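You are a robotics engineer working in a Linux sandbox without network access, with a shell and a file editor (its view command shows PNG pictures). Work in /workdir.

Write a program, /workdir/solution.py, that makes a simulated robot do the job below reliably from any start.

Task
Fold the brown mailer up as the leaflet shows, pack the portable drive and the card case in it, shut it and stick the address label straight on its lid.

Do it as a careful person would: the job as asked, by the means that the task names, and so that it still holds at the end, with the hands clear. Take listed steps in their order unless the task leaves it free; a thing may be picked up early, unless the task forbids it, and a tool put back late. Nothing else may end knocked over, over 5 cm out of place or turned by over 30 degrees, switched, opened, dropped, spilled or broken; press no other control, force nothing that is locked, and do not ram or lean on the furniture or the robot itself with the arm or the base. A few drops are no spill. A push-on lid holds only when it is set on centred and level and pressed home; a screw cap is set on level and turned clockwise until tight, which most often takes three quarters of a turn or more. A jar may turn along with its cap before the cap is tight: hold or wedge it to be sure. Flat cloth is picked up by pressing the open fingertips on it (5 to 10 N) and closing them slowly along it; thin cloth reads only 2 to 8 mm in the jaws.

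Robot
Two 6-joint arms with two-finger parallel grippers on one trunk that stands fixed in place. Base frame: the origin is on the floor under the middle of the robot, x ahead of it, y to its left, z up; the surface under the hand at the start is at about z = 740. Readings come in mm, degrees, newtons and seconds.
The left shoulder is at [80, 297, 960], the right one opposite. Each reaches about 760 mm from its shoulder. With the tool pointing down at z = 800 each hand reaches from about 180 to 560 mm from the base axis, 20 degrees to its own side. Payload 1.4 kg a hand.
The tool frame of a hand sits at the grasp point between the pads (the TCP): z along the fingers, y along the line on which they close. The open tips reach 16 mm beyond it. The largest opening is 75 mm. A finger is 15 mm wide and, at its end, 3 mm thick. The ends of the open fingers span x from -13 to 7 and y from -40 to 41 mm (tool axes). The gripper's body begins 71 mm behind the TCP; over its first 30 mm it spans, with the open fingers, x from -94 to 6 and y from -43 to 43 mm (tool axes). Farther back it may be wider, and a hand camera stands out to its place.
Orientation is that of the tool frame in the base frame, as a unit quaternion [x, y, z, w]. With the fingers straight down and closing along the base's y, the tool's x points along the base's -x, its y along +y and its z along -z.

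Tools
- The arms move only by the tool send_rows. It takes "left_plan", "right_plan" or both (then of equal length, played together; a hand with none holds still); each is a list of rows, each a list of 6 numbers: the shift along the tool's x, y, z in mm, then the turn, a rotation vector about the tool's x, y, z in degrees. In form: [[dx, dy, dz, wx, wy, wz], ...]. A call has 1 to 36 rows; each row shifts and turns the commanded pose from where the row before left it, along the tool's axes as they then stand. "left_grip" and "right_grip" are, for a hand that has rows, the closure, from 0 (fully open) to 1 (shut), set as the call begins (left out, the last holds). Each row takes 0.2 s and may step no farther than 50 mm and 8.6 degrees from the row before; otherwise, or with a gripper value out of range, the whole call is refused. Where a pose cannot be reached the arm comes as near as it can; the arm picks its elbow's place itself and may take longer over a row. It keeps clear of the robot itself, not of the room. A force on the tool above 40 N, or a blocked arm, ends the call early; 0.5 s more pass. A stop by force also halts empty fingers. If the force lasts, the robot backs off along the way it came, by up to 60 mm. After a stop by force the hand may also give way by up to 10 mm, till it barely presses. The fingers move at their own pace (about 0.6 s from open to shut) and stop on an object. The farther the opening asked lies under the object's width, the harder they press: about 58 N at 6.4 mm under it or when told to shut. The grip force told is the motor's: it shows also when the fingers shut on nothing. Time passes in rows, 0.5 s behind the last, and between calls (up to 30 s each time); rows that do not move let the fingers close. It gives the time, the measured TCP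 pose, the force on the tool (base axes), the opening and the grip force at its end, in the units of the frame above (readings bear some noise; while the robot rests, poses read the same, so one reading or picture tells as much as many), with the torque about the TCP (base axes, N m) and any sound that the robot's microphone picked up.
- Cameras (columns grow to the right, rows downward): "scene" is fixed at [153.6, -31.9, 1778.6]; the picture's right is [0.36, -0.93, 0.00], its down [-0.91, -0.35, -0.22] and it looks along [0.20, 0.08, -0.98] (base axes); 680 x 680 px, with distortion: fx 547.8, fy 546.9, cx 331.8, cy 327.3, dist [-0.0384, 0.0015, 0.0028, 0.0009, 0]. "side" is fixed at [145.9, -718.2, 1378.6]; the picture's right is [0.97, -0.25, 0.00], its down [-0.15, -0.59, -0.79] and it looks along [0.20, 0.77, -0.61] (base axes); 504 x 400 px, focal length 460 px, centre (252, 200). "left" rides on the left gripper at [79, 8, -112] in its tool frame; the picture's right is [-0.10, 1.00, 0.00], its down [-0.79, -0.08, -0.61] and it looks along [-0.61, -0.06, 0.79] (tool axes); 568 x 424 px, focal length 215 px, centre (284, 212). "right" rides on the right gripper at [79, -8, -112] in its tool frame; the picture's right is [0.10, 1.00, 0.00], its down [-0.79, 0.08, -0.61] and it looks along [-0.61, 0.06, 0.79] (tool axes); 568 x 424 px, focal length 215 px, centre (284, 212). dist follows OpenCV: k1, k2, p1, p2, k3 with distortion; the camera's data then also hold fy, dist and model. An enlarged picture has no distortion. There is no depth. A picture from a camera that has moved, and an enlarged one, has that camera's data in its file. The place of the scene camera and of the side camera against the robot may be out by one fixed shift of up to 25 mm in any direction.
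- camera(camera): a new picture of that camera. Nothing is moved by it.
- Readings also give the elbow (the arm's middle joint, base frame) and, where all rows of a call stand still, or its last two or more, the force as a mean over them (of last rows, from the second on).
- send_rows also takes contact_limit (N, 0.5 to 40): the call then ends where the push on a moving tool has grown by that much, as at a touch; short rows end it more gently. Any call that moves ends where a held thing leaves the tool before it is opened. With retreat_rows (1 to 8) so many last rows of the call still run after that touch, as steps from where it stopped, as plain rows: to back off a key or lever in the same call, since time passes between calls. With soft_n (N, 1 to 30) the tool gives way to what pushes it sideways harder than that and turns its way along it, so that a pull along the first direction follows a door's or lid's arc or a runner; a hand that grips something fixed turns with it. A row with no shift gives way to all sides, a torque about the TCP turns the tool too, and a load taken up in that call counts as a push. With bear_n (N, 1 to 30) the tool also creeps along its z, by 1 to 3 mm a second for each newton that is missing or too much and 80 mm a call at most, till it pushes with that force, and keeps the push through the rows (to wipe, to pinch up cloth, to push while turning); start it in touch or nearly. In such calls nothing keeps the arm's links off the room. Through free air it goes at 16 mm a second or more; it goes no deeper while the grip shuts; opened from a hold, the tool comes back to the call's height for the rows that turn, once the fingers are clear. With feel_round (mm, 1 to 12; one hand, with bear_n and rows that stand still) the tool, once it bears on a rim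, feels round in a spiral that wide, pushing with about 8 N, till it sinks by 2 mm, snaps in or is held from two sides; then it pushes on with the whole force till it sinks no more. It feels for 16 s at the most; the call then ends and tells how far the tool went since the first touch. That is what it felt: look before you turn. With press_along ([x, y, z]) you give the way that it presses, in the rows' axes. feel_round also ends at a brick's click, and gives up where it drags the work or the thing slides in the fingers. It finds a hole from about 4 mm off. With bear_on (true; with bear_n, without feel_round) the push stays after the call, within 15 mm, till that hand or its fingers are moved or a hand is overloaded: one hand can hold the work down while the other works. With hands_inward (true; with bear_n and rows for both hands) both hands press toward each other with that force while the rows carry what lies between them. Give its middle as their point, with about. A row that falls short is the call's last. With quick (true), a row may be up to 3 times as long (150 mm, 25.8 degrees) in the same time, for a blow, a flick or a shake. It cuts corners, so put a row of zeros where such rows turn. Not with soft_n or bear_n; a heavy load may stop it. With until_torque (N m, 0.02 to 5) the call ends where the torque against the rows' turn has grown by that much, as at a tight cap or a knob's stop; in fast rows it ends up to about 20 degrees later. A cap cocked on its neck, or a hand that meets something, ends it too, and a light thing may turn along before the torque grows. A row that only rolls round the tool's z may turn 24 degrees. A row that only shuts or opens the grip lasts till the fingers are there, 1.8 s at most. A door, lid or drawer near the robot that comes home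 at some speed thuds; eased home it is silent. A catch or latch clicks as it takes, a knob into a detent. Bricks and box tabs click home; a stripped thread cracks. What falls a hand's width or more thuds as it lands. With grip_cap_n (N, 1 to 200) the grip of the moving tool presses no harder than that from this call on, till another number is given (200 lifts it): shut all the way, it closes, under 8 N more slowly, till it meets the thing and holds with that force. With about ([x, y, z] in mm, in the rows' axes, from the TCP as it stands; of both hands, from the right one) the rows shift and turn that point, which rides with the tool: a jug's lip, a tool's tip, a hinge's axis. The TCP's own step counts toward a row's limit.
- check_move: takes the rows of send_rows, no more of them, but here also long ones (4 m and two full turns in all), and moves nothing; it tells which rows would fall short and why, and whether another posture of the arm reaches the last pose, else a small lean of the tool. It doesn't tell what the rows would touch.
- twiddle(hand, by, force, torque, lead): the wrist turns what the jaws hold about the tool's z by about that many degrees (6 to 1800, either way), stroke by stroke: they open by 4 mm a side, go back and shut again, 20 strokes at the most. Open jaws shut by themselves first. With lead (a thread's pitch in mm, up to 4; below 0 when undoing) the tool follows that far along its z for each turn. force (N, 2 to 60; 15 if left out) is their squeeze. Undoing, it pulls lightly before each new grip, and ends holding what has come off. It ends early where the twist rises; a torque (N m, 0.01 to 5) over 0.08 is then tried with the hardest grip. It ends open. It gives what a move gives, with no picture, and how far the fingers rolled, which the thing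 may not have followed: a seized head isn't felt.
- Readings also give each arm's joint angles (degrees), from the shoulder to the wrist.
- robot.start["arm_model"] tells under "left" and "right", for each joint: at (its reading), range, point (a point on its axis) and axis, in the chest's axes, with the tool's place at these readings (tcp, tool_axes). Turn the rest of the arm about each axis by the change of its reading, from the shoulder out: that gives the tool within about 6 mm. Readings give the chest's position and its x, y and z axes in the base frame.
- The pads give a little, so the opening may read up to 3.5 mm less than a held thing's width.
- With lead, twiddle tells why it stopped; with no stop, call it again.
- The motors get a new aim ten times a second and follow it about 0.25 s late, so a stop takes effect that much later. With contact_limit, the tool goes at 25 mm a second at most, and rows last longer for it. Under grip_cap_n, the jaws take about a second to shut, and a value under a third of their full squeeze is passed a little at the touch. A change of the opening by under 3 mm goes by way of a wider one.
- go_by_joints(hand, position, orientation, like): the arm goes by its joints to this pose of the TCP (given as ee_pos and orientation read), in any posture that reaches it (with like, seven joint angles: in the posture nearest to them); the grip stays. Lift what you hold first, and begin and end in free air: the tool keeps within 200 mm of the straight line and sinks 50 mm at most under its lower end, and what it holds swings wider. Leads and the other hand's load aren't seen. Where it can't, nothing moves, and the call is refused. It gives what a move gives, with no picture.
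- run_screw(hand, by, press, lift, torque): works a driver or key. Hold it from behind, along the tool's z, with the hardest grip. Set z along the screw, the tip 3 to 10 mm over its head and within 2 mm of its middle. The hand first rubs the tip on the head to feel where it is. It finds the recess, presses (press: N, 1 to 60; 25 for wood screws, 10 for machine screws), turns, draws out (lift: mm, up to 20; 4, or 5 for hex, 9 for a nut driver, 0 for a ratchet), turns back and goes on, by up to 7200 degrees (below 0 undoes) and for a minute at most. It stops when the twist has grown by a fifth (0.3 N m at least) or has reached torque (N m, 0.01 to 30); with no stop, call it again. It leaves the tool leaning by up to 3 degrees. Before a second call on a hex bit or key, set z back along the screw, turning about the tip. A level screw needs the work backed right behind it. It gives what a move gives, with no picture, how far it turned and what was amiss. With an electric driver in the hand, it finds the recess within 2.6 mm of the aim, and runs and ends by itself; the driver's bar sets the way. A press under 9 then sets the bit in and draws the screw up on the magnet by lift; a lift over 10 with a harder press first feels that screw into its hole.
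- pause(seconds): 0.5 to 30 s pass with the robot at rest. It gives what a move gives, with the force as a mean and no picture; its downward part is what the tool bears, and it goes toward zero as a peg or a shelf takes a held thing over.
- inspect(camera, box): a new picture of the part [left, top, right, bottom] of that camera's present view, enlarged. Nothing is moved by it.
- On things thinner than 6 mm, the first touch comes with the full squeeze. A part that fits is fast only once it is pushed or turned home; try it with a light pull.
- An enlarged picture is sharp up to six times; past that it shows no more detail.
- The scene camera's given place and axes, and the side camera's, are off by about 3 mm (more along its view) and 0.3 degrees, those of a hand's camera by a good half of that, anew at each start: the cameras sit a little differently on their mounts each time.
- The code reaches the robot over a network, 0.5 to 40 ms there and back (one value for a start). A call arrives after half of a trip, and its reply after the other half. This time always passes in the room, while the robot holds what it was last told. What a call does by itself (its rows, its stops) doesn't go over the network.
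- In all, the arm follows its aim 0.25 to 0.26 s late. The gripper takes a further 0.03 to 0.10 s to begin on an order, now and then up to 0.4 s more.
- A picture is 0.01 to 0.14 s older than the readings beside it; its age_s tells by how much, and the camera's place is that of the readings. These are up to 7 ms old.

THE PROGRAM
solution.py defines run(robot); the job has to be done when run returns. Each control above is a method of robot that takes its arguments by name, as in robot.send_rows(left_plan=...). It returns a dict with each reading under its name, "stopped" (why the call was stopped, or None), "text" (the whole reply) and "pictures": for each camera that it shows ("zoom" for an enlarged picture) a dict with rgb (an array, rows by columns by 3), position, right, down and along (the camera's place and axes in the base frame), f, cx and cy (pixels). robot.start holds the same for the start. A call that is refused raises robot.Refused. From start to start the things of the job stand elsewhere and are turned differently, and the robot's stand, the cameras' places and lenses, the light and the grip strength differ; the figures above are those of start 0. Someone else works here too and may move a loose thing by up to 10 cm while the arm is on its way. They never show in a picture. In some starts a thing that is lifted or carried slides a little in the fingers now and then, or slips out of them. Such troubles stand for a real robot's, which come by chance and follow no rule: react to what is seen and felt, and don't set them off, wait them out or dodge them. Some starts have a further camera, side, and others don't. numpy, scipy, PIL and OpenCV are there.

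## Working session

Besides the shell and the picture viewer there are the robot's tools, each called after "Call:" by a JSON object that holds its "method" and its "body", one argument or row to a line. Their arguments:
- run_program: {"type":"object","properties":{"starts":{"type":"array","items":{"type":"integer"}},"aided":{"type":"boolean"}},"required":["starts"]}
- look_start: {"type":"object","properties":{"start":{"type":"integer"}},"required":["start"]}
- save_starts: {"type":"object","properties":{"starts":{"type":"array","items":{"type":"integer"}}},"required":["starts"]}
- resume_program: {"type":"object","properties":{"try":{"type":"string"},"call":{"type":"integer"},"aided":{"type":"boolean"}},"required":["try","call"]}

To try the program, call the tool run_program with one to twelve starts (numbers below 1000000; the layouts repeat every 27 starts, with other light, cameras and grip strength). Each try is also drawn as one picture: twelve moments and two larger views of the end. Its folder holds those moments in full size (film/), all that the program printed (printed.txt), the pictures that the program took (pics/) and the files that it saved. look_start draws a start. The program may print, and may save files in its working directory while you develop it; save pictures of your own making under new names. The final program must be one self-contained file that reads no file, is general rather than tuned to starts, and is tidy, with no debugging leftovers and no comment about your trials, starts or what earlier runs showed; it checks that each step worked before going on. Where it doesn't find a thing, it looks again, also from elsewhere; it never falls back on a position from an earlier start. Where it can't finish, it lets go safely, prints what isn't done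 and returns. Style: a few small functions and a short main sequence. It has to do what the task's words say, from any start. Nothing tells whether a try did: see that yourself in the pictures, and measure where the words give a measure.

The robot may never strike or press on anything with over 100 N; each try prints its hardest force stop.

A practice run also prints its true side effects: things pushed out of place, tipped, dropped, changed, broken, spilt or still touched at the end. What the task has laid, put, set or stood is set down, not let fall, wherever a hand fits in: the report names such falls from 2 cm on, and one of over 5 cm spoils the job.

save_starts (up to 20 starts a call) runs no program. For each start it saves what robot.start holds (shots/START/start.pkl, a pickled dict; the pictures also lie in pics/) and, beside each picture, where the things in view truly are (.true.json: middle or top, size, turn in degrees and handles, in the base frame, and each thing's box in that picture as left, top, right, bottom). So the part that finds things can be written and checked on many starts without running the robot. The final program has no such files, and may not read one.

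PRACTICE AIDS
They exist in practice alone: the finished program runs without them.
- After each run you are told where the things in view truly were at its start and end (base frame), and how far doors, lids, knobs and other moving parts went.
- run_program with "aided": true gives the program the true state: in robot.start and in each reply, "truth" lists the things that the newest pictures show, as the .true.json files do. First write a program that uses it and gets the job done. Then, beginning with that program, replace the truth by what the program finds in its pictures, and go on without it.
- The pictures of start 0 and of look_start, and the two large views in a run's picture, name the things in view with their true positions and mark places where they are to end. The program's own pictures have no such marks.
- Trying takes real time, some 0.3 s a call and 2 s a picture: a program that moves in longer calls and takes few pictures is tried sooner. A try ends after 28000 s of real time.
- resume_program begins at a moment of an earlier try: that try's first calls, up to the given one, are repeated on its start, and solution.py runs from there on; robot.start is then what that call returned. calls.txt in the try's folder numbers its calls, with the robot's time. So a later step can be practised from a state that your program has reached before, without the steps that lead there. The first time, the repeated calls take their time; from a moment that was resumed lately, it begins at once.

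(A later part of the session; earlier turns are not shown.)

```bash
cd /workdir; cat dev/d_rig.py dev/z_dev.py build.py
```

```text
# ---------------------------------------------------------------- the robot, and what it believes

class Stuck(Exception):
    """A step could not be brought to its end."""


FAULTS = {1: slice(0, 19), -1: slice(19, 38), "scene": slice(38, 44), "mailer": slice(44, 47)}


class Rig:
    """Moves the hands to true poses; keeps one Gaussian belief about the arms' faults, the scene camera's
    and the mailer's place, and refines it with every picture."""

    def __init__(self, robot):
        self.robot, self.reply = robot, robot.start
        self.scene = View(robot.start["pictures"]["scene"])
        self.aim = {s: self.reading(s) for s in HAND}
        self.mean = np.r_[FAULT_MEAN[1], FAULT_MEAN[-1], np.zeros(9)]
        self.cov = np.diag(np.r_[FAULT_SIGMA, FAULT_SIGMA, 12, 12, 12, 0.3, 0.3, 0.3, 30, 30, 10] ** 2)
        self.angles = {name: 0.0 for name in PANELS if name != "floor"}
        self.clicks, self.rests, self.unsure = 0, {}, set()

    @property
    def mailer(self):
        return on_table(*self.mean[FAULTS["mailer"]])

    def reading(self, s):
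        quaternion = self.reply[HAND[s] + "_orientation"]
        return pose(self.reply[HAND[s] + "_ee_pos"], Rotation.from_quat(quaternion).as_matrix())

    def opening(self, s):
        return self.reply[HAND[s] + "_grip_width"]

    def load(self, s):
        return self.reply[HAND[s] + "_wrist_force"][2]

    def corrected(self, s, T, sign=1):
        return nudged(T, sign * fault_effects(s, T) @ self.mean[FAULTS[s]], T[:3, 3])

    def where(self, s):
        return self.corrected(s, self.reading(s))

    def aimed(self, s):
        return self.corrected(s, self.aim[s])

    def at(self, s, x, y, z, heading=0.0, lean_x=0.0, lean_y=0.0):
        """A pose in the mailer's frame, given as for the left hand and mirrored for the right."""
        return within_reach(s, self.mailer @ hand(x, s * y, z, s * heading, lean_x, s * lean_y))

    def row_poses(self, paths, step):
        """Poses, row by row, through each hand's waypoints; the hands pass their waypoints together."""
        last = {s: hand_values(self.aim[s]) for s in paths}
        poses = {s: [] for s in paths}
        for i in range(max(map(len, paths.values()))):
            goal = {s: hand_values(path[min(i, len(path) - 1)]) for s, path in paths.items()}
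            change = np.array([goal[s] - last[s] for s in paths])
            turning = np.hypot(change[:, 3], np.linalg.norm(change[:, 4:], axis=1)).max()
            n = int(max(np.linalg.norm(change[:, :3], axis=1).max() / step, turning / 6.5)) + 1
            for s in paths:
                poses[s] += [hand(*values) for values in np.linspace(last[s], goal[s], n + 1)[1:]]
            last = goal
        return poses

    def play(self, poses, **orders):
        """Sends one call's rows. Returns why they were stopped, if they were."""
        for s, path in poses.items():
            rows = [inv(a) @ b for a, b in zip([self.aim[s]] + path, path)]
            orders[HAND[s] + "_plan"] = [np.r_[row[:3, 3], turn_of(row)].round(4).tolist() for row in rows]
            self.aim[s] = path[-1]
        pressed = {s: self.reading(s) for s in HAND if self.load(s) > 10}
        self.reply = self.robot.send_rows(**orders)
        self.clicks += self.reply["text"].count("click")
        if self.reply["stopped"] or "out of reach" in self.reply["text"]:
            self.aim, self.unsure = {s: pressed.get(s, self.reading(s)) for s in HAND}, set(HAND)
            return self.reply["stopped"] or "a hand fell short of its aim"

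    def move(self, paths, step=40, grip=None, wait=0, carrying=False, **orders):
        """Takes each hand along its path in rows of this many mm, after setting its grip."""
        poses = self.row_poses({s: [self.corrected(s, T, -1) for T in path] for s, path in paths.items()}, step)
        for s in paths:
            poses[s] += [poses[s][-1]] * wait
            if joint_room(s, poses[s]).min() < 0:
                raise Stuck(f"a pose lies beyond the {HAND[s]} arm's reach")
            if grip is not None:
                orders[HAND[s] + "_grip"] = float(grip)
        idle, slips = {s: [self.aim[s]] for s in HAND if s not in paths}, 0
        while any(poses.values()):
            stop = self.play({s: path[:36] for s, path in poses.items()}, **orders)
            if not stop:
                poses = {s: path[36:] for s, path in poses.items()}
            elif "left the tool" in stop and not carrying and slips < 3:
                row, slips = int(re.search(r"row (\d+)|$", stop)[1] or 1), slips + 1
                poses = self.row_poses({**idle, **{s: path[min(row, len(path)) - 1:] for s, path in poses.items()}}, 12)
            else:
                raise Stuck(stop)

    def grip(self, s, closure, force=200):
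        aims = dict(self.aim)
        if self.play({s: [self.aim[s]] * 5}, grip_cap_n=force, **{HAND[s] + "_grip": float(closure)}):
            self.play(self.row_poses({s: [T] for s, T in aims.items()}, 12))

    def touch(self, s, T, start=7.0, lowest=-9.0):
        """Lowers the hand from above T till it bears on something. Returns T at the height of that touch."""
        for height in np.arange(start, lowest, -2.0):
            self.move({s: [pose(height * Z) @ T]}, step=15)
            if self.load(s) > 4.5:
                break
        return pose((self.where(s)[2, 3] - T[2, 3]) * Z) @ T

    def pushing(self, s, T, force, part=TIP):
        """The aim at which this part of the hand, held at T, presses with this force (mailer's axes, mirrored)."""
        point = apply(T, part)
        return nudged(T, give(s, T, self.mailer[:3, :3] @ (vec(1, s, 1) * force), point), point)

    def bearing(self, s, force, inward=0.0):
        """The aim at which a hand that rests on the mailer presses it down."""
        T, part = self.rests[s]
        return self.pushing(s, T, (0, -inward, -force), part)

    def settle(self, s):
        """After a stop the command is not known; in free air it is where the hand is."""
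        if s in self.unsure:
            self.aim[s] = self.reading(s)
            self.unsure.discard(s)

    def view(self, camera, centre=None, radius=300):
        """A new picture: of a hand's camera, or of the scene camera enlarged round a point."""
        if camera in HAND:
            view = View(self.robot.camera(camera=HAND[camera])["pictures"][HAND[camera]])
        else:
            centre = apply(self.mailer, (60, 0, 40)) if centre is None else centre
            half = radius * self.scene.f[0] / np.linalg.norm(centre - self.scene.T[:3, 3])
            middle = np.clip(self.scene.project(centre), half, np.array(self.scene.rgb.shape[1::-1]) - half)
            box = np.r_[middle - half, middle + half].round().astype(int).tolist()
            view = View(self.robot.inspect(camera="scene", box=box)["pictures"]["zoom"])
        view.camera, view.read = camera, view.T
        view.centre_of_turn = (self.reading(camera) if camera in HAND else view.T)[:3, 3]
        view.effects = np.zeros((6, len(self.mean)))
        view.effects[:, FAULTS[camera]] = fault_effects(camera, self.reading(camera), True) if camera in HAND else np.eye(6)
        view.T = nudged(view.read, view.effects @ self.mean, view.centre_of_turn)
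        for s in HAND:
            parts = arm_parts(s, self.where(s), self.opening(s))
            view.hide(parts[:6] if s == camera else parts, 5)
        view.hide([CHEST], 5)
        return view

    def look(self, cameras, moved=3.0, bent=(), guesses=({},)):
        """Fits the mailer to new pictures. It may have moved by so much, and the bent creases may be far off
        their last angle or one of the guesses. Returns the share of its outline that was found."""
        views = [self.view(camera) for camera in cameras]
        self.cov[FAULTS["mailer"], FAULTS["mailer"]] += np.diag([moved, moved, moved / 3]) ** 2
        H = np.vstack([view.effects for view in views] + [np.eye(len(self.mean))[FAULTS["mailer"]]])
        play = [vec(0.8, 0.8, 0.8, 0.35, 0.35, 0.25) * (1 if c in HAND else 0.05) for c in cameras]
        spread = H @ self.cov @ H.T + np.diag(np.r_[np.concatenate(play), 0, 0, 0] ** 2)
        prior = block_diag(spread, np.diag([12.0 if name in bent else 1.0 for name in self.angles]) ** 2)
        expected, n = H @ self.mean, len(H)
        fits = []
        for guess in guesses:
            angles = {**self.angles, **guess}

            def model(x):
                z = expected + x[:n]
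                places = [inv(nudged(v.read, z[6 * i:6 * i + 6], v.centre_of_turn)) @ on_table(*z[-3:])
                          for i, v in enumerate(views)]
                return places, {name: angle + change for (name, angle), change in zip(angles.items(), x[n:])}

            x, cov, share = fit_outline(views, model, prior, (20, 12, 7, 4, 2.5, 2), np.zeros(len(prior)))
            fits.append((share, x[:n], cov[:n, :n], model(x)[1]))
        share, x, cov, angles = max(fits, key=lambda fit: fit[0])
        if share > 0.5:
            gain = self.cov @ H.T @ np.linalg.inv(spread)
            self.mean, self.cov = self.mean + gain @ x, self.cov - gain @ (spread - cov) @ gain.T
            self.angles = angles
        for view in views:
            view.T = nudged(view.read, view.effects @ self.mean, view.centre_of_turn)
        self.views = views
        return share


# ================================================================ development harness
import sys, pickle, os, glob, time, traceback
np.set_printoptions(precision=1, suppress=True, linewidth=200)
SHORT={'front wall':'front','back wall':'back','lid':'lid','tuck flap':'flap'}
for _s,_n in ((1,'left '),(-1,'right ')):
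    SHORT.update({_n+'front ear':('front ear',_s),_n+'back ear':('back ear',_s),_n+'lid wing':('wing',_s),_n+'outer wall':('outer',_s),_n+'wall top':('top',_s),_n+'inner wall':('inner',_s)})
def nm(k): return k if isinstance(k,str) else ''.join(w[0] for w in k[0].split())+('L' if k[1]>0 else 'R')
class Counter:
    def __init__(s,robot,n=0): s.r=robot; s.n=n; s.start=robot.start; s.Refused=robot.Refused; s.truth={}; s.fresh={}; s.log=[]
    def __getattr__(s,name):
        f=getattr(s.r,name)
        def call(**kw):
            r=f(**kw); s.n+=1
            for l in r.get('text','').split('\n'):
                if name not in ('camera','inspect') and not l.startswith(('time_s','left_','right_','chest','left joints allow','right joints allow','truth')) and 'mean' not in l and l.strip(): print('  TXT',s.n,l[:250])
            if 'left_wrist_force' in r and (globals().get('FLOG') or max(np.linalg.norm(r[h+'_wrist_force']) for h in ('left','right'))>33): print('  F',s.n,sys._getframe(3).f_code.co_name,*[np.round(r[h+'_wrist_force']).astype(int) for h in ('left','right')],*[np.round(r[h+'_ee_pos']).astype(int) for h in ('left','right')])
            if r.get('pictures'):
                for t in r.get('truth',[]): s.truth[t['name']]=t; s.fresh[t['name']]=t
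            return r
        return call
def true_angles(d): return {SHORT[k[13:]]:t['now'] for k,t in d.items() if k[13:] in SHORT and 'now' in t}
def report(rig,tag='',share=None):
    R=rig.robot; ta=true_angles(R.fresh); m=R.fresh.get('brown mailer'); R.fresh={}
    keys=[k for k in rig.angles if (abs(rig.angles[k])>3 or abs(ta.get(k,0))>3) and (share is not None or k in ta and abs(ta[k]-rig.angles[k])>1.5)]
    print(R.n,tag,'' if share is None else 'q%.2f'%share,'' if not m else 'box %.0f %.0f %.0f err %.0f %.0f %.0f%s'%(*rig.mean[44:47],*(rig.mean[44:46]-m['centre'][:2]),wrap(rig.mean[46]-m['yaw']-90,180),' TILT%s'%m['tilt'] if m['tilt']>0 else ''),' '.join(('%s=%.0f'%(nm(k),ta[k]) if k in ta and (share is None or abs(ta[k]-rig.angles[k])<2.5) else '%s=%.0f/%s'%(nm(k),rig.angles[k],'%.0f'%ta[k] if k in ta else '?')) for k in keys))
    return ta
def overlay(rig,v,scale=1):
    im=v.rgb[...,::-1].astype(np.float32); im=np.clip(im*110/im.mean(),0,255).astype(np.uint8); raw=im.copy()
    poses=folded(rig.angles); T=inv(v.T)@rig.mailer
    for n,p in PANELS.items():
        P=apply(T@poses[n],p[3])
        if P[:,2].min()>10: cv2.polylines(im,[(np.clip(v.pixels(P),-5000,5000)*16).astype(np.int32)],True,(0,255,0),1,cv2.LINE_AA,4)
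    cs,_=cv2.findContours((v.clear<.5).astype(np.uint8),cv2.RETR_LIST,cv2.CHAIN_APPROX_SIMPLE); cv2.drawContours(im,cs,-1,(0,0,255),1)
    return raw,im
_look=Rig.look
def dev_look(rig,cameras,*a,tag='look',**kw):
    before=(rig.mean.copy(),rig.cov.copy(),dict(rig.angles))
    share=_look(rig,cameras,*a,**kw); fresh=dict(rig.robot.fresh); ta=report(rig,tag,share)
    for v in rig.views:
        raw,im=overlay(rig,v); cv2.imwrite('o%03d_%s.jpg'%(rig.robot.n,v.camera),im); cv2.imwrite('r%03d_%s.jpg'%(rig.robot.n,v.camera),raw)
    if globals().get('CHEAT'): rig.angles.update(ta)
    return share
Rig.look=dev_look
def peek(rig,tag='',cams=('side',),radius=260):
    """picture + truth only"""
    R=rig.robot
    for c in cams:
        if c=='side': im=R.camera(camera='side')['pictures']['side']['rgb']
        elif c=='sidez':
            v=View(pickle.load(open('/workdir/shots/%d/start.pkl'%START,'rb'))['pictures']['side']); C=apply(rig.mailer,(30,0,70)); m=v.project(C); h=radius*v.f[0]/np.linalg.norm(C-v.T[:3,3])
            im=R.inspect(camera='side',box=[max(0,int(m[0]-h)),max(0,int(m[1]-h*.8)),min(504,int(m[0]+h)),min(400,int(m[1]+h*.8))])['pictures']['zoom']['rgb']
        else: im=rig.view(c,radius=radius).rgb
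        im=im[...,::-1].astype(np.float32); cv2.imwrite('r%03d_%s.jpg'%(R.n,c),np.clip(im*110/im.mean(),0,255).astype(np.uint8))
    ta=report(rig,tag); rig.angles.update(ta)
def say(rig,s,tag=''):
    v=hand_values(inv(rig.mailer)@rig.where(s))*[1,s,1,s,1,s]; a=hand_values(inv(rig.mailer)@rig.aimed(s))*[1,s,1,s,1,s]
    print(rig.robot.n,tag,HAND[s][0],'at',v,'lag',a-v,'F',np.array(rig.reply[HAND[s]+'_wrist_force']),'w',rig.opening(s))
def ck(rig,name):
    d={k:v for k,v in rig.__dict__.items() if k not in ('robot','views')}; d['n']=rig.robot.n; d['truth']=rig.robot.truth; d['scene']={k:v for k,v in rig.scene.__dict__.items() if k not in ('log','warmth','clear')}
    pickle.dump(d,open('ck_%s.pkl'%name,'wb')); print('CK',name,rig.robot.n)
def load_rig(robot):
    if not RESUME:
        rig=Rig(Counter(robot)); rig.robot.truth={t['name']:t for t in robot.start.get('truth',[])}; return rig
    d=pickle.load(open(RESUME,'rb')); rig=Rig.__new__(Rig); rig.robot=Counter(robot,d.pop('n')); rig.robot.truth=d.pop('truth'); rig.clicks=0; rig.rests={}; rig.unsure=set(); rig.__dict__.update(d); rig.rests={k:(T,TIP if (p==TIP).all() else BAR) for k,(T,p) in rig.rests.items()}; rig.scene=View.__new__(View); rig.scene.__dict__.update(d['scene']); return rig
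def setup(rig):
    m=rig.robot.truth['brown mailer']; rig.mean[44:47]=m['centre'][0]+3,m['centre'][1]-3,m['yaw']+91
    rig.cov[44:47,44:47]=np.diag([8,8,2.])**2
    rig.move({s:[rig.at(s,*READY)] for s in HAND},grip=1)
    rig.look(['scene'])
    for s in HAND:
        for v in ((-20,120,120,-90,0,25),(70,70,100,0,-25,0),(-10,10,90,-45,0,0),(30,60,90,50,0,10)):
            go(rig,s,v); rig.look([s],moved=0)
        go(rig,s,READY)
    print(rig.mean[:19],rig.mean[19:38],rig.mean[38:44],sep='\n')
def closeup(rig,s,tag,box):
    R=rig.robot; im=R.inspect(camera=HAND[s],box=box)['pictures']['zoom']['rgb'][...,::-1].astype(np.float32)
    cv2.imwrite('r%03d_%s.jpg'%(R.n,tag),np.clip(im*110/im.mean(),0,255).astype(np.uint8)); rig.angles.update(report(rig,tag))
def tr(rig,s,tag,cam=None):
    if globals().get('MOCK'): return
    v=hand_values(inv(rig.mailer)@rig.where(s))*[1,s,1,s,1,s]
    peek(rig,'%s %s F%s'%(tag,v.round().astype(int),np.array(rig.reply[HAND[s]+'_wrist_force']).round().astype(int)),[cam or s])
"""build.py exp [try ck]: development build; build.py final: the program alone"""
import sys,glob,pickle,re
core=''.join(open(f).read() for f in sorted(glob.glob('/workdir/dev/[a-h]_*.py')))
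if sys.argv[1]=='final': open('/workdir/solution.py','w').write(re.sub(r'; (tr|ck|say|peek)\(.*','',core))
else:
    res=None; start=10
    if len(sys.argv)>3:
        d=glob.glob('/workdir/runs/%03d_*%s'%(int(sys.argv[2].split(':')[0]),(sys.argv[2].split(':')+[''])[1]))[0]; res=f'{d}/ck_{sys.argv[3]}.pkl'; start=int(re.search(r'start(\d+)',d).group(1))
        print('resume',d.split('/')[-1],pickle.load(open(res[:-4]+'.n','rb')) if False else [l for l in open(d+'/printed.txt') if l.startswith('CK '+sys.argv[3]+' ')])
    elif len(sys.argv)>2: start=int(sys.argv[2])
    open('/workdir/solution.py','w').write(core+f'\nRESUME={res!r}\nSTART={start}\nFROM={(sys.argv[3] if res else None)!r}\n'+open('/workdir/dev/z_dev.py').read()+open(f'/workdir/dev/{sys.argv[1]}.py').read())
```

```bash
cd /workdir; cat dev/f_fold.py dev/g_lid.py
```

```text
# ---------------------------------------------------------------- folding

READY = (-20, 230, 130, -60, 0, 10)
PRESS = 20.0


def go(rig, s, *places, **options):
    rig.move({s: [rig.at(s, *place) for place in places]}, **options)


def raised(T, height):
    return pose(height * Z) @ T


def hold_down(rig, s, x, y, *lean, grip=1.0, force=PRESS):
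    """Pins the card to the table with the fingertips."""
    go(rig, s, (x, y, 70, *lean), (x, y, 25, *lean), grip=grip)
    rig.rests[s] = rig.touch(s, rig.at(s, x, y, 3, *lean)), TIP
    rig.move({s: [rig.bearing(s, force)]}, step=12)


def let_up(rig, s, height=80):
    T, _ = rig.rests.pop(s)
    rig.move({s: [T, raised(T, 12)]}, step=10)
    rig.move({s: [raised(T, height)]})
    rig.settle(s)


def scoop(rig, s, x, crease, edge, lean_x, push):
    """Bends a flat flap up: one pad slides along the table to its edge, pushes on it and takes it along."""
    length = edge - crease

    def pad(angle, out=0.0, up=0.0):
        place = (x, crease + length * cosd(angle) + out, length * sind(angle) + up)
        return rig.at(s, *place, 0, lean_x, 14) @ pose((0, -15 * s, 0))

    rig.move({s: [pad(0, 6, 100), pad(0, 6, 20)]}, grip=0.6)
    level = (rig.touch(s, pad(0, 6, 2)) - pad(0, 6))[2, 3]
    counter = {-s: [rig.bearing(-s, PRESS, push / 2)]}
    rig.move({s: [rig.pushing(s, pad(0, 0, level), (0, -push, -8))], **counter}, step=8)
    rig.move({s: [rig.pushing(s, pad(0, 0, level + 4), (0, -push, 0))]}, step=1.5)
    rig.move({s: [rig.pushing(s, pad(a, 0, level), (0, -push, 2 - a / 12)) for a in (10, 20, 30, 40, 50)]}, step=3.5)
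    rig.move({s: [pad(50), pad(40, 20), pad(40, 30, 50)], -s: [rig.bearing(-s, PRESS)]}, step=15)


def wing_pinch(rig, s, tipped, back, wing, swivel):
    """The pose that holds a wing at these angles; the pads swivel on it, so that the arm can follow."""
    T = about(vec(-DEPTH, 0, HALF), -Y * tipped) @ folded({"back": back, ("wing", s): wing})["wing", s]
    return rig.mailer @ T @ pose((197, 117 * s, HALF), turn(Z * swivel * s) @ turn(-X * 90 * s) @ DOWN)


def carry_wing(rig, s, *stages, step=14):
    rig.move({s: [wing_pinch(rig, s, *stage) for stage in stages]}, step=step)


def pinch_wing(rig, s):
    T = wing_pinch(rig, s, 0, 0, 38, 22) @ pose((0, -7 * s, 0))
    beside = pose(rig.mailer[:3, 1] * 50 * s) @ T
    rig.move({s: [raised(beside, 60), beside]}, grip=0.6)
    rig.move({s: [T]}, step=10)
    rig.grip(s, 1, force=15)


def leave_wing(rig, s):
    rig.grip(s, 0.6)
    rig.move({s: [rig.aimed(s) @ pose((0, 0, -60))]}, step=20)


def dwell(rig, seconds):
    """A fold that is held sets further."""
    rig.reply = rig.robot.pause(seconds=seconds)
    rig.clicks += rig.reply["text"].count("click")


def pin_side(rig, s):
    hold_down(rig, s, 0, 185, -90, 0, 36, grip=0)


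BACK_WAY = ((0, 15, 34, 15), (0, 30, 32, 8), (0, 45, 28, -2), (0, 60, 22, -15), (0, 75, 12, -27), (0, 90, 0, -37),
            (0, 105, -10, -38), (0, 120, -15, -38), (0, 135, -22, -38), (0, 150, -30, -40), (0, 160, -30, -34))


def set_back(rig, s):
    carry_wing(rig, s, (0, 65, 5, -22), (0, 85, 0, -35), *BACK_WAY[6:])
    dwell(rig, 30)
    carry_wing(rig, s, *BACK_WAY[-2:5:-1], (0, 95, 0, -38), step=20)
    leave_wing(rig, s)


def set_front(rig, s):
    """Pushes the front wall over as far as it goes and holds it there."""
    def finger(angle, force):
        lean = np.clip(angle - 100, -25, -12)
        face = max(lean + 98, angle)
        outward = vec(-sind(angle), 0, -cosd(angle))
        tip = vec(-DEPTH - 62 * cosd(angle), -75, 62 * sind(angle) + HALF) + 13 * vec(cosd(face), 0, -sind(face))
        return rig.pushing(s, rig.at(s, *(tip + 3.5 * outward), -90, lean, 33), -force * outward - 2 * Z * (force > 4))

    go(rig, s, (-140, -75, 90, -90, -20, 33), (-135, -75, 13, -90, -25, 33), grip=1)
    way = ((25, 0), (45, 4), (60, 5), (75, 5), (90, 5), (110, 6), (130, 7), (148, 10))
    rig.move({s: [finger(*stage) for stage in way]}, step=8)
    dwell(rig, 30)
    rig.move({s: [finger(*stage) for stage in ((130, 4), (110, 2), (85, 0))]}, step=12)
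    go(rig, s, (-90, -75, 55, -90, -20, 33), (-90, 0, 130, -90, -15, 20))


def turn_ear(rig, s, name, most=135):
    """Pushes an ear in beyond square and holds it there. The fingertip sinks all the while, which keeps the wall up."""
    way = 1 if name == "back ear" else -1

    def finger(angle, height):
        T = folded({**rig.angles, (name, s): angle})[name, s]
        late = np.clip((angle - 90) / 45, 0, 1)
        lean = vec(48, -42, 33) + late * vec(7, -5, -11) if way > 0 else vec(-90, -12, 46) + late * vec(0, 6, 0)
        tip = apply(T, (way * (DEPTH + height), s * (EAR + 46), -3)) * (1, s, 1)
        return rig.pushing(s, rig.at(s, *tip, *lean), T[:3, 2] * (1, s, 1) * 1.5 * (angle > 10))

    outward = pose(rig.mailer[:3, 1] * 45 * s)
    start = min(rig.angles[name, s] - 22, 50)
    T = finger(start, 30)
    rig.move({s: [raised(outward @ T, 90), raised(outward @ T, 15), T]}, grip=1, grip_cap_n=200)
    stages = np.linspace(start, most, 8)[1:]
    rig.move({s: [finger(angle, np.interp(angle, (60, most), (30, 17))) for angle in stages]}, step=8)
    dwell(rig, 25)
    rig.move({s: [finger(110, 15), finger(85, 14), finger(60, 14), raised(outward @ finger(60, 14), 100)]}, step=15)


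SWEEP = ((208, 22, -15, 50), (200, 45, -18, 50), (184, 72, -25, 45), (153, 98, -35, 38), (116, 111, -44, 30))
ROLL = ((88, 58, 28, 7), (90, 50, 20, 6), (92, 41, 10, 4), (95, 32, 0, 2))


def sweep_side(rig, s):
    """The shut fingers slide under the curled end of a side flap and swing it upright."""
    go(rig, s, (10, 245, 70, 0, -15, 50), (10, 245, 25, 0, -15, 50), grip=1, grip_cap_n=200)
    level = apply(rig.touch(s, rig.at(s, 10, 245, 4, 0, -15, 50)), TIP)[2] - TABLE
    go(rig, s, (10, 245, level + 3, 0, -15, 50), (10, 213, level + 3, 0, -15, 50), step=8)
    for i, (y, z, back, out) in enumerate(SWEEP):
        go(rig, s, (10 + 5 * i, y, z, 0, back, out), step=12)


def roll_side(rig, s):
    """One finger rolls the flap over and down into the box while the other backs the outer wall.
    It presses near the creases, so that both of them bend."""
    def jaws(y, z, lean, force):
        return rig.pushing(s, rig.at(s, 30, y, z, 0, -46, lean), -force * Z)

    rig.move({s: [jaws(104, 96, 30, 0), jaws(84, 79, 30, 1), jaws(87, 68, 30, 4)]}, step=7, grip=1 - 54 / 75); tr(rig,s,'over')
    rig.grip(s, 1 - 28 / 75); tr(rig,s,'narrowed')
    if rig.rests[-s][1] is TIP:
        let_up(rig, -s, 110)
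        go(rig, -s, READY)
    for stage in ROLL:
        rig.move({s: [jaws(*stage)]}, step=4); tr(rig,s,str(stage))
        if rig.load(s) > 20:
            raise Stuck("an inner wall jams on the ears")


def latch_side(rig, s):
    """The bar between the jaws presses the double wall down; the jaws, loose and gently shut by turns,
    guide its tabs into the floor."""
    clicks = rig.clicks
    rig.rests[s] = rig.at(s, 30, 95, 20, 0, -48, -3), BAR
    rig.grip(s, 1 - 13 / 75)
    for attempt in range(5):
        rig.move({s: [raised(rig.rests[s][0], 5)]}, step=4)
        if attempt:
            rig.grip(s, 1, force=7); tr(rig,s,'closed %.1f'%rig.opening(s))
        for force in range(12, 45, 5):
            rig.move({s: [rig.bearing(s, force)]}, step=4)
            if rig.load(s) > 25:
                break
        dwell(rig, 3); tr(rig,s,'held %d'%force)
        rig.grip(s, 1 - 13 / 75)
        dwell(rig, 6); tr(rig,s,'eased')
        if rig.clicks > clicks:
            return rig.move({s: [rig.bearing(s, PRESS + 4)]}, step=4)
    raise Stuck("an inner wall's tabs do not click home")


def leave_wall(rig, s):
    rig.move({s: [rig.bearing(s, 0)]}, step=10)
    rig.grip(s, 0.6)
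    let_up(rig, s, 110)


# ---------------------------------------------------------------- the lid

HINGE, LID_END = 124.6, 244.6


def beside_card(s, point, swivel):
    """A tool pose in a flat panel's frame: the pads parallel to the card, the fingers coming in from side s."""
    return pose(point, turn(Z * swivel * s) @ turn(-X * 90 * s) @ DOWN)


def pin_load(rig, s):
    """Holds the box down by what is packed in it."""
    go(rig, s, (-15, 32, 110, 0, -34, 14), (-15, 32, 45, 0, -34, 14), grip=1, grip_cap_n=200)
    rig.rests[s] = rig.touch(s, rig.at(s, -15, 32, 22, 0, -34, 14)), TIP
    rig.move({s: [rig.bearing(s, 16)]}, step=12)


def bend_flap(rig, s):
    """Pinches the tuck flap by its corner and turns it over while the lid leans back."""
    def held(slope, flap, out=0.0):
        T = folded({**rig.angles, "lid": 180 - rig.angles["back"] - slope, "flap": flap})["flap"]
        return rig.mailer @ T @ beside_card(s, (LID_END + 38, 62 * s, HALF), -48) @ pose((0, 0, -out))

    slope, flap = 180 - rig.angles["back"] - rig.angles["lid"], rig.angles["flap"]
    rig.move({s: [rig.at(s, 40, 190, 235, -90, 0, 35), held(slope, flap, 50)]}, grip=0.5)
    rig.move({s: [held(slope, flap)]}, step=12)
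    rig.grip(s, 1, force=45); tr(rig,s,'pinched %.1f'%rig.opening(s),'side')
    rig.move({s: [held(*stage) for stage in ((102, 25), (112, 55), (120, 85), (124, 116))]}, step=10); tr(rig,s,'bent','side')
    rig.move({s: [held(*stage) for stage in ((110, 85), (97, 64), (84, 56), (90, 56))]}, step=15)
    rig.grip(s, 0.6)
    rig.move({s: [held(90, 56, 70)]}, step=20)


def crimp_wing(rig, s):
    """One finger pushes a wing round its crease, with a wide swing since the lid gives way;
    then the jaws squeeze the fold till it has set beyond square."""
    lid = rig.mailer @ folded(rig.angles)["lid"]

    def jaws(ahead, beyond, opening=52.0, force=0.0):
        tip = vec(182, (WING + beyond) * s, HALF + ahead - opening / 2)
        push = force * unit(vec(0, -ahead * s, max(beyond, 0) + 1e-3))
        T = within_reach(s, lid @ beside_card(s, tip, -28) @ pose(-TIP), 12, Z)
        return rig.pushing(s, T, (inv(rig.mailer) @ lid)[:3, :3] @ push * (1, s, 1))

    rig.move({s: [jaws(-18, 78), jaws(-20, 40)]}, grip=1 - 52 / 75, grip_cap_n=200)
    swing = ((22, 38, 1.5), (43, 30, 2.5), (48, 15, 3.5), (43, -4, 4))
    rig.move({s: [jaws(ahead, beyond, force=force) for ahead, beyond, force in swing]}, step=8); tr(rig,s,'swung')
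    rig.move({s: [jaws(35, -17, 40, 4)]}, step=3, grip=1 - 40 / 75); tr(rig,s,'round')
    for opening in (29, 18, 8):
        rig.move({s: [jaws(opening - 4, -24, opening)]}, step=3, grip=1 - opening / 75)
    tr(rig,s,'squeezed %.1f'%rig.opening(s))
    dwell(rig, 20)
    rig.move({s: [jaws(35, -15, 42), jaws(35, 15, 42), jaws(35, 15, 42) @ pose((0, 0, -60))]}, step=8, grip=1 - 42 / 75)


def back_stop(rig, s):
    """Plants the fingertips on the table behind the box."""
    go(rig, s, (105, 150, 80, 0, 0, 35), (100, 28, 30, 0, 8, 39), (75, 28, 20, 0, 8, 39), grip=1, step=25)
    rig.rests[s] = rig.touch(s, rig.at(s, 73, 28, 3, 0, 8, 39)), TIP
    rig.move({s: [rig.bearing(s, 15)]}, step=12)


def on_lid(rig, s, slope, flap, below):
    """The aim at which one fingertip holds the tuck flap at this angle, so far below its crease,
    and the other one lies on the lid."""
    poses = folded({**rig.angles, "lid": 180 - rig.angles["back"] - slope, "flap": flap})
    tilt = min(slope - np.degrees(np.arcsin((below * sind(flap) + HALF) / 46)), 10)
    tip = apply(poses["flap"], (LID_END + below, -22, 0)) + 4.5 * Z
    T = about(tip * (1, s, 1), Y * tilt) @ hand(tip[0] + 23, s * tip[1], tip[2], -90 * s, 0, (38 + 0.25 * slope) * s)
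    spring = (flap - rig.angles["flap"]) / 6 * np.clip((below - 16) / 14, 0, 1)
    return rig.pushing(s, rig.mailer @ T, spring * poses["flap"][:3, 2] + 1.5 * poses["lid"][:3, 2])
```

```bash
cd /workdir; for f in x2 x3 x4 y1 y5 z1 z2 mock util; do echo "#### $f"; cat dev/$f.py; done; cat t2.py v.py p.sh
```

```text
#### x2
def hold(rig,s,u,v,a=-60,lx=-10,ly=25,F=22):
    go(rig,s,(u,v,50,a,lx,ly),grip=1); T=rig.touch(s,rig.at(s,u,v,3,a,lx,ly)); rig.move({s:[rig.pushing(s,T,(0,0,-F))]},step=10); return T
def leave(rig,s,T): rig.move({s:[T,pose(50*Z)@T]},step=20)
def scoop(rig,s,H,edge,inward,L,a,lean,finger,push,heights,keys):
    edge=vec(*edge,0); inward=vec(*inward,0)
    def P(out,h): return rig.at(s,*(edge+(L-np.sqrt(L*L-min(max(h-2,0),L)**2)*(h<70)-L*(h>=70)-out)*inward+h*Z),a,*lean)@pose((0,-15*finger*s,0))
    rig.move({s:[P(5,90),P(5,20)]},grip=0.6); h0=(rig.touch(s,P(5,2))-P(5,0))[2,3]
    rig.move({s:[rig.pushing(s,P(0,h0),push*inward-8*Z)],-s:[rig.pushing(-s,H,-0.5*push*inward*[1,-1,1]-22*Z)]},step=8)
    rig.move({s:[rig.pushing(s,P(0,h0+4),push*inward)]},step=1.5)
    for h in heights:
        rig.move({s:[rig.pushing(s,P(0,h0+h),push*inward+2*Z)]},step=3)
        if globals().get('MOCK'): continue
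        R=rig.robot; R.camera(camera=HAND[s]); ta=true_angles(R.fresh); m=R.fresh.get('brown mailer'); R.fresh={}
        print(keys[0],'h',h,'%.1f'%(hand_values(rig.where(s)@pose((0,15*finger*s,0)))[2]-TABLE-h0),np.array(rig.reply[HAND[s]+'_wrist_force']),'%.0f'%rig.reply[HAND[-s]+'_wrist_force'][2],[ta.get(k) for k in keys],m and m['yaw'])
        if max(ta.get(k,0) for k in keys)<1: break
    rig.move({s:[P(0,h),P(12,h),P(12,h)+np.outer([0,0,1,0],[0,0,0,60])]},step=12); leave(rig,-s,H)
    rig.move({t:[rig.at(t,*READY)] for t in HAND}); rig.look(['scene',1,-1],bent=keys,guesses=({},{keys[0]:15}))
def run(robot):
    rig=load_rig(robot)
    if not FROM: setup(rig); ck(rig,'cal')
    scoop(rig,1,hold(rig,-1,20,20,-60,10,32),(-123.7,30),(1,0),62,-90,(-15,12),-1,10,(7,11,16,22,30,42),['front'])
    scoop(rig,1,hold(rig,-1,180,20,-40,-28,20),(195,141),(0,-1),54,0,(-25,14),1,10,(7,11,16,22,30,38),[('wing',1),'lid','back'])
    scoop(rig,1,hold(rig,-1,-40,-20,-60,0,25),(-88,151.5),(0,-1),56,0,(0,14),1,9,(7,11,16,22,30,40),[('front ear',1),'front'])
#### x3
def behind(rig,s,t,r,v,ly=45,n=0):
    return rig.pushing(s,rig.at(s,DEPTH+r*cosd(t),v,r*sind(t),0,min(t/5-8,8),ly),(-n*sind(t),0,n*cosd(t)))
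def run(robot):
    rig=load_rig(robot); s=1
    pin=hold_down(rig,-s,-95,30,-90,0,15,force=16)
    pinch_wing(rig,s)
    carry_wing(rig,s,(10,0,36,20),(30,0,33,10),(62,0,30,-10)); tr(rig,s,'tip','side')
    carry_wing(rig,s,(45,0,32,4),(28,0,35,16),step=20); let_up(rig,-s,pin)
    carry_wing(rig,s,(14,0,36,16),(0,3,38,16),step=20)
    rig.look([-s,'scene'],moved=8,bent=['front','back','lid',('wing',s)],guesses=({'front':25,'back':3,('wing',s):36},)); ck(rig,'tipped')
    pin=hold_down(rig,-s,0,50,-90,-18,25,force=18)
    UP=((0,15,34,15),(0,30,32,8),(0,45,28,-2),(0,60,22,-15),(0,75,12,-27),(0,90,0,-37),(0,105,-10,-38))
    carry_wing(rig,s,*UP); tr(rig,s,'up','side')
    carry_wing(rig,s,(0,85,0,-35),(0,65,5,-22),(0,50,10,-10),step=20); leave_wing(rig,s); let_up(rig,-s,pin)
    rig.look([s,-s,'scene'],bent=['back','lid',('wing',s)],guesses=({'back':45,('wing',s):10},)); ck(rig,'back1')
    pin=hold_down(rig,-s,0,185,-90,0,35,grip=0)
    rig.move({s:[behind(rig,s,22,135,190,57),behind(rig,s,22,135,68,57)]},grip=1); tr(rig,s,'under','side')
    for w in ((50,128,68,55),(70,114,66,50),(90,98,65,45),(105,80,63,45),(120,62,62,45,3),(135,52,60,42,5),(150,52,60,40,9),(165,52,60,38,12),(175,52,60,38,12)):
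        rig.move({s:[behind(rig,s,*w)]},step=8); tr(rig,s,str(w[0]),'side')
    rig.move({s:[behind(rig,s,t,r,60) for t,r in ((150,52),(120,55),(90,65),(60,75))]},step=10); rig.move({s:[behind(rig,s,60,75,200)]})
    let_up(rig,-s,pin)
    rig.look([s,-s,'scene'],bent=['back','lid',('back ear',1),('back ear',-1)],guesses=({'back':82},)); ck(rig,'back2')
    peek(rig,'end',['sidez'])
#### x4
def run(robot):
    rig=load_rig(robot); s=1
    pin=hold_down(rig,-s,-10,80,-120,-20,40,force=16)
    UP=((0,15,34,15),(0,30,32,8),(0,45,28,-2),(0,60,22,-15),(0,75,12,-27),(0,90,0,-37),(0,105,-10,-38))
    carry_wing(rig,s,*UP); tr(rig,s,'up','side')
    carry_wing(rig,s,(0,85,0,-35),(0,65,5,-22),(0,50,10,-10),step=20); let_up(rig,-s,pin); tr(rig,s,'relaxed','side'); ck(rig,'relaxed')
    pin=hold_down(rig,-s,0,195,-90,0,35,grip=0)
    carry_wing(rig,s,(0,65,5,-22),(0,85,0,-35))
    for st in ((0,105,-10,-38),(0,120,-15,-38),(0,135,-22,-38),(0,150,-30,-40),(0,160,-30,-34)):
        carry_wing(rig,s,st); tr(rig,s,str(st[1]),'side')
    ck(rig,'over')
    carry_wing(rig,s,(0,150,-30,-40),(0,135,-22,-38),(0,120,-15,-38),(0,105,-10,-38),(0,90,0,-38),(0,78,5,-30),step=20); tr(rig,s,'back','side')
    leave_wing(rig,s); let_up(rig,-s,pin)
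    rig.look([s,-s,'scene'],moved=8,bent=['back','lid',('wing',s)],guesses=({'back':72,('wing',s):0},)); ck(rig,'back2')
    peek(rig,'end',['sidez'])
#### y1
def see(rig,s,tag,**guess):
    g={{'fe':('front ear',s),'be':('back ear',s),'wing':('wing',s),'outer':('outer',s),'inner':('inner',s),'top':('top',s)}.get(k,k):v for k,v in guess.items()}
    rig.look([s,'scene'],moved=4,bent=list(g),guesses=(g,{}),tag=tag); ck(rig,tag)
def run(robot):
    rig=load_rig(robot); s=1
    pin=pin_side(rig,-s); set_back(rig,s); go(rig,s,READY); see(rig,s,'back',back=88,lid=4,wing=2)
    turn_ear(rig,s,'back ear',135); see(rig,s,'be1',be=78,back=88)
    let_up(rig,-s,pin); s=-1; go(rig,s,READY); pin=pin_side(rig,-s)
    turn_ear(rig,s,'back ear',135); see(rig,s,'be2',be=78,back=88)
    go(rig,s,READY); set_front(rig,s); see(rig,s,'front',front=87)
    turn_ear(rig,s,'front ear',135); see(rig,s,'fe2',fe=78,front=87)
    let_up(rig,-s,pin); s=1; go(rig,s,READY); pin=pin_side(rig,-s)
    turn_ear(rig,s,'front ear',135); see(rig,s,'fe1',fe=78,front=87)
    let_up(rig,-s,pin); peek(rig,'end',['sidez']); ck(rig,'ears')
#### y5
def side(rig,s):
    for ear in ('back ear','front ear'):
        if rig.angles[ear,s]<78: turn_ear(rig,s,ear); tr(rig,s,ear)
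    go(rig,s,READY); rig.look([s,'scene'])
    for k in range(3):
        scoop(rig,s,0,165,228.3,-20,13); tr(rig,s,'scooped')
        if globals().get('MOCK') or rig.angles['top',s]+rig.angles['inner',s]>12: break
    else: raise Stuck('no scoop')
    sweep_side(rig,s); ck(rig,'swept%d'%s); roll_side(rig,s); latch_side(rig,s); tr(rig,s,'end'); ck(rig,'latched%d'%s)
def run(robot):
    rig=load_rig(robot); s=1; peek(rig,'start',['scene'])
    go(rig,s,READY); go(rig,-s,(-30,150,130,0,-25,25))
    hold_down(rig,-s,-5,48,0,-30,5)
    side(rig,s); side(rig,-s)
    leave_wall(rig,-s); leave_wall(rig,s)
    for k in HAND: go(rig,k,READY)
    rig.look([1,-1,'scene'],moved=6,bent=['front','back'],guesses=({(n,k):90 for n in ('outer','top','inner','front ear','back ear') for k in HAND},)); ck(rig,'sides')
    peek(rig,'end',['sidez'])
#### z1
def pack(rig,s,x,y,h,width,v):
    def grasp(T,z): return T@hand(0,0,z,0,-28,0)
    item=on_table(x,y,wrap(h+25,180)-25); goal=rig.mailer@pose((4,v,2.5))
    via=grasp(rig.mailer@pose((-40,230,0)),120); rig.move({s:[via,grasp(item,120),grasp(item,40)]},grip=0); rig.move({s:[grasp(item,6)]},step=10); rig.grip(s,1,force=25); tr(rig,s,'gripped %.1f'%rig.opening(s))
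    rig.move({s:[grasp(item,110),via,grasp(goal@pose((-15,0,0)),110),grasp(goal@pose((-8,0,0)),60),grasp(goal,25)]},step=20,carrying=True); tr(rig,s,'over')
    rig.touch(s,grasp(goal,6)); rig.grip(s,1-(width+8)/75); tr(rig,s,'set')
    rig.move({s:[grasp(goal,30),grasp(goal@pose((-15,0,0)),110)]},step=15)
def see(rig,cams,tag,bent,**g): rig.look(cams,moved=3,bent=bent,guesses=(g.get('guess',{}),),tag=tag); ck(rig,tag)
def run(robot):
    rig=load_rig(robot); s=1
    if FROM=='sides':
        rig.angles.update(front=84.4,back=84.4)
        pack(rig,s,362,283,-15,54,-28); pack(rig,s,584,210,147,46,35); go(rig,s,READY); see(rig,[s,'scene'],'packed',['lid'])
        pin_load(rig,-s); bend_flap(rig,s); see(rig,[s,'scene'],'flap',['lid','flap'],guess={'flap':62})
    if FROM=='flap': see(rig,[s,'scene'],'flap1',['lid','flap'],guess={'flap':65,'lid':0})
    crimp(rig,s,'flap',vec(LID_END,45*s,HALF),X,-42,rig.angles['flap'],32); go(rig,s,(20,230,230,-80,0,30),READY); see(rig,[s,'scene'],'flap2',['lid','flap'],guess={'flap':97,'lid':0})
    for s in (1,-1):
        crimp(rig,s,('wing',s),vec(174,WING*s,HALF),Y*s,-28,rig.angles['wing',s],24); go(rig,s,READY); see(rig,[s,'scene'],'wing%d'%s,['lid',('wing',s)],guess={('wing',s):97,'lid':0})
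        let_up(rig,-s,110); go(rig,-s,READY)
        if s>0: pin_load(rig,s)
    peek(rig,'end',['sidez','scene']); ck(rig,'wings')
    s=1; th=180-rig.angles['back']-rig.angles['lid']
    T=on_corner(rig,s,th,21); go(rig,s,(30,200,220,-90,0,50),grip=1-24/75); rig.move({s:[raised(T,25),T]},step=15); tr(rig,s,'cap')
    for th,tilt in ((80,19),(65,14),(45,5),(30,-5),(20,-5),(10,-3),(3,0),(-3,0)):
        rig.move({s:[on_corner(rig,s,th,tilt,4.5)]},step=6); tr(rig,s,'th%d'%th)
    dwell(rig,5); ck(rig,'shut'); peek(rig,'shut',['sidez','scene'])
    rig.move({s:[raised(on_corner(rig,s,0,0),60)]},step=5); dwell(rig,3); go(rig,s,READY); peek(rig,'free',['sidez','scene'])
#### z2
def see(rig,cams,tag,bent,**g): rig.look(cams,moved=3,bent=bent,guesses=(g.get('guess',{}),),tag=tag); ck(rig,tag)
def run(robot):
    rig=load_rig(robot); s=1
    if FROM=='packed':
        pin_load(rig,-s); bend_flap(rig,s); see(rig,[s,'scene'],'flap',['lid','flap'],guess={'flap':57,'lid':0})
    if FROM in ('packed','flap'):
      for s in (1,-1):
        go(rig,s,READY); crimp_wing(rig,s); go(rig,s,READY); see(rig,[s,'scene'],'wing%d'%s,['lid','back',('wing',s)],guess={('wing',s):97,'lid':0})
        let_up(rig,-s,110); go(rig,-s,(-50,120,130,-30,-25,15),READY)
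        if s>0: pin_load(rig,s)
      see(rig,[1,-1,'scene'],'wings',['lid','back','flap'])
    s=1; back_stop(rig,-s); tr(rig,-s,'stop'); th=180-rig.angles['back']-rig.angles['lid']; r=rig.angles['flap']; A=dict(rig.angles)
    T=on_lid(rig,s,th,r,30); go(rig,s,(30,200,225,-90,0,50),grip=1-46/75); rig.move({s:[raised(T,25),T]},step=15)
    for st in [(75,r+4,30),(58,r+8,30),(47,r+13,30),(41,88,30),(36,104,30),(29,106,30),(22,106,30),(14,100,28),(8,88,16),(3,86,6),(-3,86,-4)]:
        rig.move({s:[on_lid(rig,s,*st)]},step=6); tr(rig,s,'th%d'%st[0]); rig.angles=dict(A)
    dwell(rig,20); ck(rig,'shut'); peek(rig,'shut',['sidez'])
    rig.move({s:[raised(rig.aimed(s),60)]},step=5); dwell(rig,3); go(rig,s,READY); let_up(rig,-s,30); go(rig,-s,(105,150,80,0,0,35),READY); peek(rig,'free',['sidez','scene']); ck(rig,'free')
#### mock
"""kinematic dry run of solution.py: catches python errors, joint limits and near misses"""
import sys,pickle,numpy as np,os,copy
src=open('/workdir/solution.py').read(); G={}; os.makedirs('/tmp/mock',exist_ok=True); os.chdir('/tmp/mock'); exec(compile(src,'solution.py','exec'),G); globals().update({k:v for k,v in G.items() if not k.startswith('__')})
exec(open('/workdir/dev/util.py').read())
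class Mock:
    class Refused(Exception): pass
    def __init__(m):
        m.start=pickle.load(open(f'/workdir/shots/{START}/start.pkl','rb')); m.start['truth']=list(shot_truth(START)[1].values())
        m.r=dict(pickle.load(open(RESUME,'rb'))['reply'] if RESUME else m.start); m.r['text']=''; m.r.pop('pictures',None); m.t=0
        m.T={s:pose(m.r[h+'_ee_pos'],Rotation.from_quat(m.r[h+'_orientation']).as_matrix()) for s,h in HAND.items()}; m.n=0
    def out(m):
        for s,h in HAND.items(): m.r[h+'_ee_pos']=m.T[s][:3,3].tolist(); m.r[h+'_orientation']=Rotation.from_matrix(m.T[s][:3,:3]).as_quat().tolist()
        return dict(m.r)
    def send_rows(m,**k):
        from scipy.spatial import cKDTree
        n=max(len(v) for a,v in k.items() if a.endswith('plan')); assert n<=36; m.t+=n*.2+.5; m.n+=1; worst={}
        for i in range(n):
            for s,h in HAND.items():
                if h+'_grip' in k: m.r[h+'_grip_width']=75*(1-k[h+'_grip'])
                if h+'_plan' in k:
                    r=np.array(k[h+'_plan'][i]); assert np.linalg.norm(r[:3])<=50 and np.linalg.norm(r[3:])<=8.6,r
                    m.T[s]=m.T[s]@pose(r[:3],turn(r[3:]))
            C={s:cloud(s,m.T[s],m.r[HAND[s]+'_grip_width']) for s in HAND}
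            d={'hands':cKDTree(C[1]).query(C[-1],distance_upper_bound=60)[0].min()}
            for s in HAND:
                P=C[s][:NH[s]]; d['slab'+HAND[s][0]]=np.linalg.norm(np.maximum(np.c_[P[:,0]-150,abs(P[:,1])-400,P[:,2]-897],0),axis=1).min(); d['room'+HAND[s][0]]=joint_room(s,[m.T[s]])[0]*2
                far=np.linalg.norm(P-m.T[s][:3,3],axis=1)>60; d['table'+HAND[s][0]]=P[far,2].min()-740
            for a,v in d.items(): worst[a]=min(worst.get(a,1e9),v)
        bad={a:round(v) for a,v in worst.items() if v<14}
        if bad: print('  NEAR',[(f.name,f.lineno) for f in traceback.extract_stack() if f.filename=='solution.py' and f.name not in ('call','play','move','go')][-2:],bad)
        return m.out()
    def camera(m,camera): m.n+=1; return {'pictures':{camera:m.start['pictures'].get(camera,m.start['pictures']['scene'])},'text':''}
    def inspect(m,camera,box): m.n+=1; return {'pictures':{'zoom':m.start['pictures']['scene']},'text':''}
    def pause(m,seconds): m.t+=seconds; return dict(m.out(),text='click')
d=open('/workdir/dev/design.py').read(); exec(d[d.index('from scipy.spatial import ConvexHull'):d.index('FIELD={}')]); NH={}
def cloud(s,T,w):
    P=apply(T,hand_cloud(s,int(round(w/15))*15)[::4]); NH[s]=len(P); F=joint_frames(s,T)
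    return np.vstack([P,link_cloud(s,T)[::3]])
def fake_look(rig,cameras,*a,guesses=({},),**k): rig.angles.update(guesses[0]); rig.views=[]; return 1.0
G['Rig'].touch=lambda rig,s,T,*a,**k:(rig.move({s:[T]}),T)[1]; G['Rig'].look=fake_look; G['peek']=lambda *a,**k:None; G['say']=lambda *a,**k:None; G['MOCK']=True
m=Mock(); G['run'](m); print('mock ok: %.0f s, %d calls'%(m.t,m.n))
#### util
import json,glob,pickle,sys,os
np.set_printoptions(precision=1, suppress=True, linewidth=200)
def loadpic(f):
    p=json.load(open(f[:-4]+'.json')); p={k:(np.array(v) if isinstance(v,list) else v) for k,v in p.items()}; p['rgb']=cv2.imread(f)[...,::-1].copy(); return p
def true_box(things):
    seen={t['name']:t for t in things}
    m=seen['brown mailer']; a=m['yaw']+90; A=[];B=[]
    return on_table(*m['centre'][:2],a)
def shot_truth(s):
    th=[]
    for f in glob.glob(f'/workdir/shots/{s}/pics/*.true.json'): th+=json.load(open(f))['things']
    seen={t['name']:t for t in th}
    C={'back wall':(93.2,0),'front wall':(-92.7,0),'lid':(184.5,0)}
    for s_,n in ((1,'left '),(-1,'right ')):
        C.update({n+'back ear':(91.7,122.5*s_),n+'front ear':(-91.7,122.5*s_),n+'inner wall':(0,199.1*s_),n+'outer wall':(0,130*s_),n+'wall top':(0,164.9*s_),n+'lid wing':(185.8,110.2*s_)})
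    A=[(0,0)];B=[seen['brown mailer']['centre'][:2]]
    for k,v in C.items():
        if 'brown mailer '+k in seen: A.append(v);B.append(seen['brown mailer '+k]['centre'][:2])
    A=np.array(A,float);B=np.array(B);a=A-A.mean(0);b=B-B.mean(0)
    h=np.degrees(np.arctan2(np.sum(a[:,0]*b[:,1]-a[:,1]*b[:,0]),np.sum(a*b)))
    c=B.mean(0)-turn(Z*h)[:2,:2]@A.mean(0)
    return on_table(*c,h),seen
def draw(view,T,angles,im=None,col=(0,255,0),scale=1):
    im=cv2.resize(view.rgb[...,::-1].copy(),None,fx=scale,fy=scale,interpolation=cv2.INTER_CUBIC) if im is None else im
    poses=folded(angles)
    for n,p in PANELS.items():
        q=(view.pixels(apply(T@poses[n],p[3]))+.5)*scale-.5
        cv2.polylines(im,[(np.clip(q,-5000,5000)*16).astype(np.int32)],True,col,1,cv2.LINE_AA,4)
    return im
def tile(ims,cols,out='/workdir/m.png'):
    h=max(i.shape[0] for i in ims); w=max(i.shape[1] for i in ims)
    M=np.zeros(((len(ims)+cols-1)//cols*h,cols*w,3),np.uint8)
    for k,i in enumerate(ims): M[k//cols*h:k//cols*h+i.shape[0],k%cols*w:k%cols*w+i.shape[1]]=i
    cv2.imwrite(out,M)
exec(open('t.py').read().split("if __name__")[0])
s=-1
def grip(L,p,sw,flip,side=0):
    # tool z along +x, y up
    R=turn(Y*p)@turn(Z*sw)@np.stack([np.cross(Z*flip,X),Z*flip,X],1)
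    return L@pose(vec(-29,side,0),R)@pose(-TIP)
def rm(T):
    P=np.vstack([apply(T,hand_cloud(s,15)[::5]),link_cloud(s,T)[::3]])
    slab=np.linalg.norm(np.maximum(np.maximum(P-CHEST.max(0),CHEST.min(0)-P),0),axis=1).min()
    return min(joint_room(s,[T])[0],slab/2,(P[:,2].min()-740)/1.5)
if __name__=='__main__':
 for k in range(27):
    t=shot_truth(k)[1]['address label']; L=pose(t['centre'],turn(Z*(t['yaw']+90))); o=''
    for p in (10,25,40):
        for flip in (1,-1):
            r={sw:min(rm(grip(L,p,sw,flip)),rm(grip(L,p,sw,flip)@pose((0,0,-30)))) for sw in range(-45,46,15)}; ok=[w for w in r if r[w]>6]
            o+=' | p%d f%+d %-9s'%(p,flip,'%d..%d'%(min(ok),max(ok)) if ok else '-')
    print(k,t['centre'][:2],t['yaw']+90,o)
"""v.py run pattern cols scale: montage of a run's saved pictures"""
import sys,glob,cv2,numpy as np
d=sorted(glob.glob('/workdir/runs/%03d_*%s'%(int(sys.argv[1].split(':')[0]),(sys.argv[1].split(':')+[''])[1])))[0]
fs=sum([sorted(glob.glob(d+'/'+p+'.jpg')) for p in sys.argv[2].split(',')],[]); cols=int(sys.argv[3]); W=int(sys.argv[4]); ims=[]
for f in fs:
    i=cv2.imread(f); i=cv2.resize(i,None,fx=W/i.shape[1],fy=W/i.shape[1],interpolation=cv2.INTER_AREA); cv2.putText(i,f.split('/')[-1][:-4],(3,14),0,0.45,(0,255,255),1); ims.append(i)
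rows=[ims[k:k+cols] for k in range(0,len(ims),cols)]
M=np.vstack([np.hstack([np.pad(i,((0,max(j.shape[0] for j in r)-i.shape[0]),(0,0),(0,0))) for i in r]+[np.zeros((max(j.shape[0] for j in r),W*(cols-len(r)),3),np.uint8)]) for r in rows])
cv2.imwrite('/workdir/m.png',M)
#!/bin/bash
# p.sh RUN[:start] from to
r=${1%%:*}; s=""; [[ $1 == *:* ]] && s=${1##*:}
cat runs/$(printf %03d $r)_start*$s/printed.txt | grep -v "^CK" | sed -n "${2:-1},${3:-200}p" | cut -c1-${4:-190}
```

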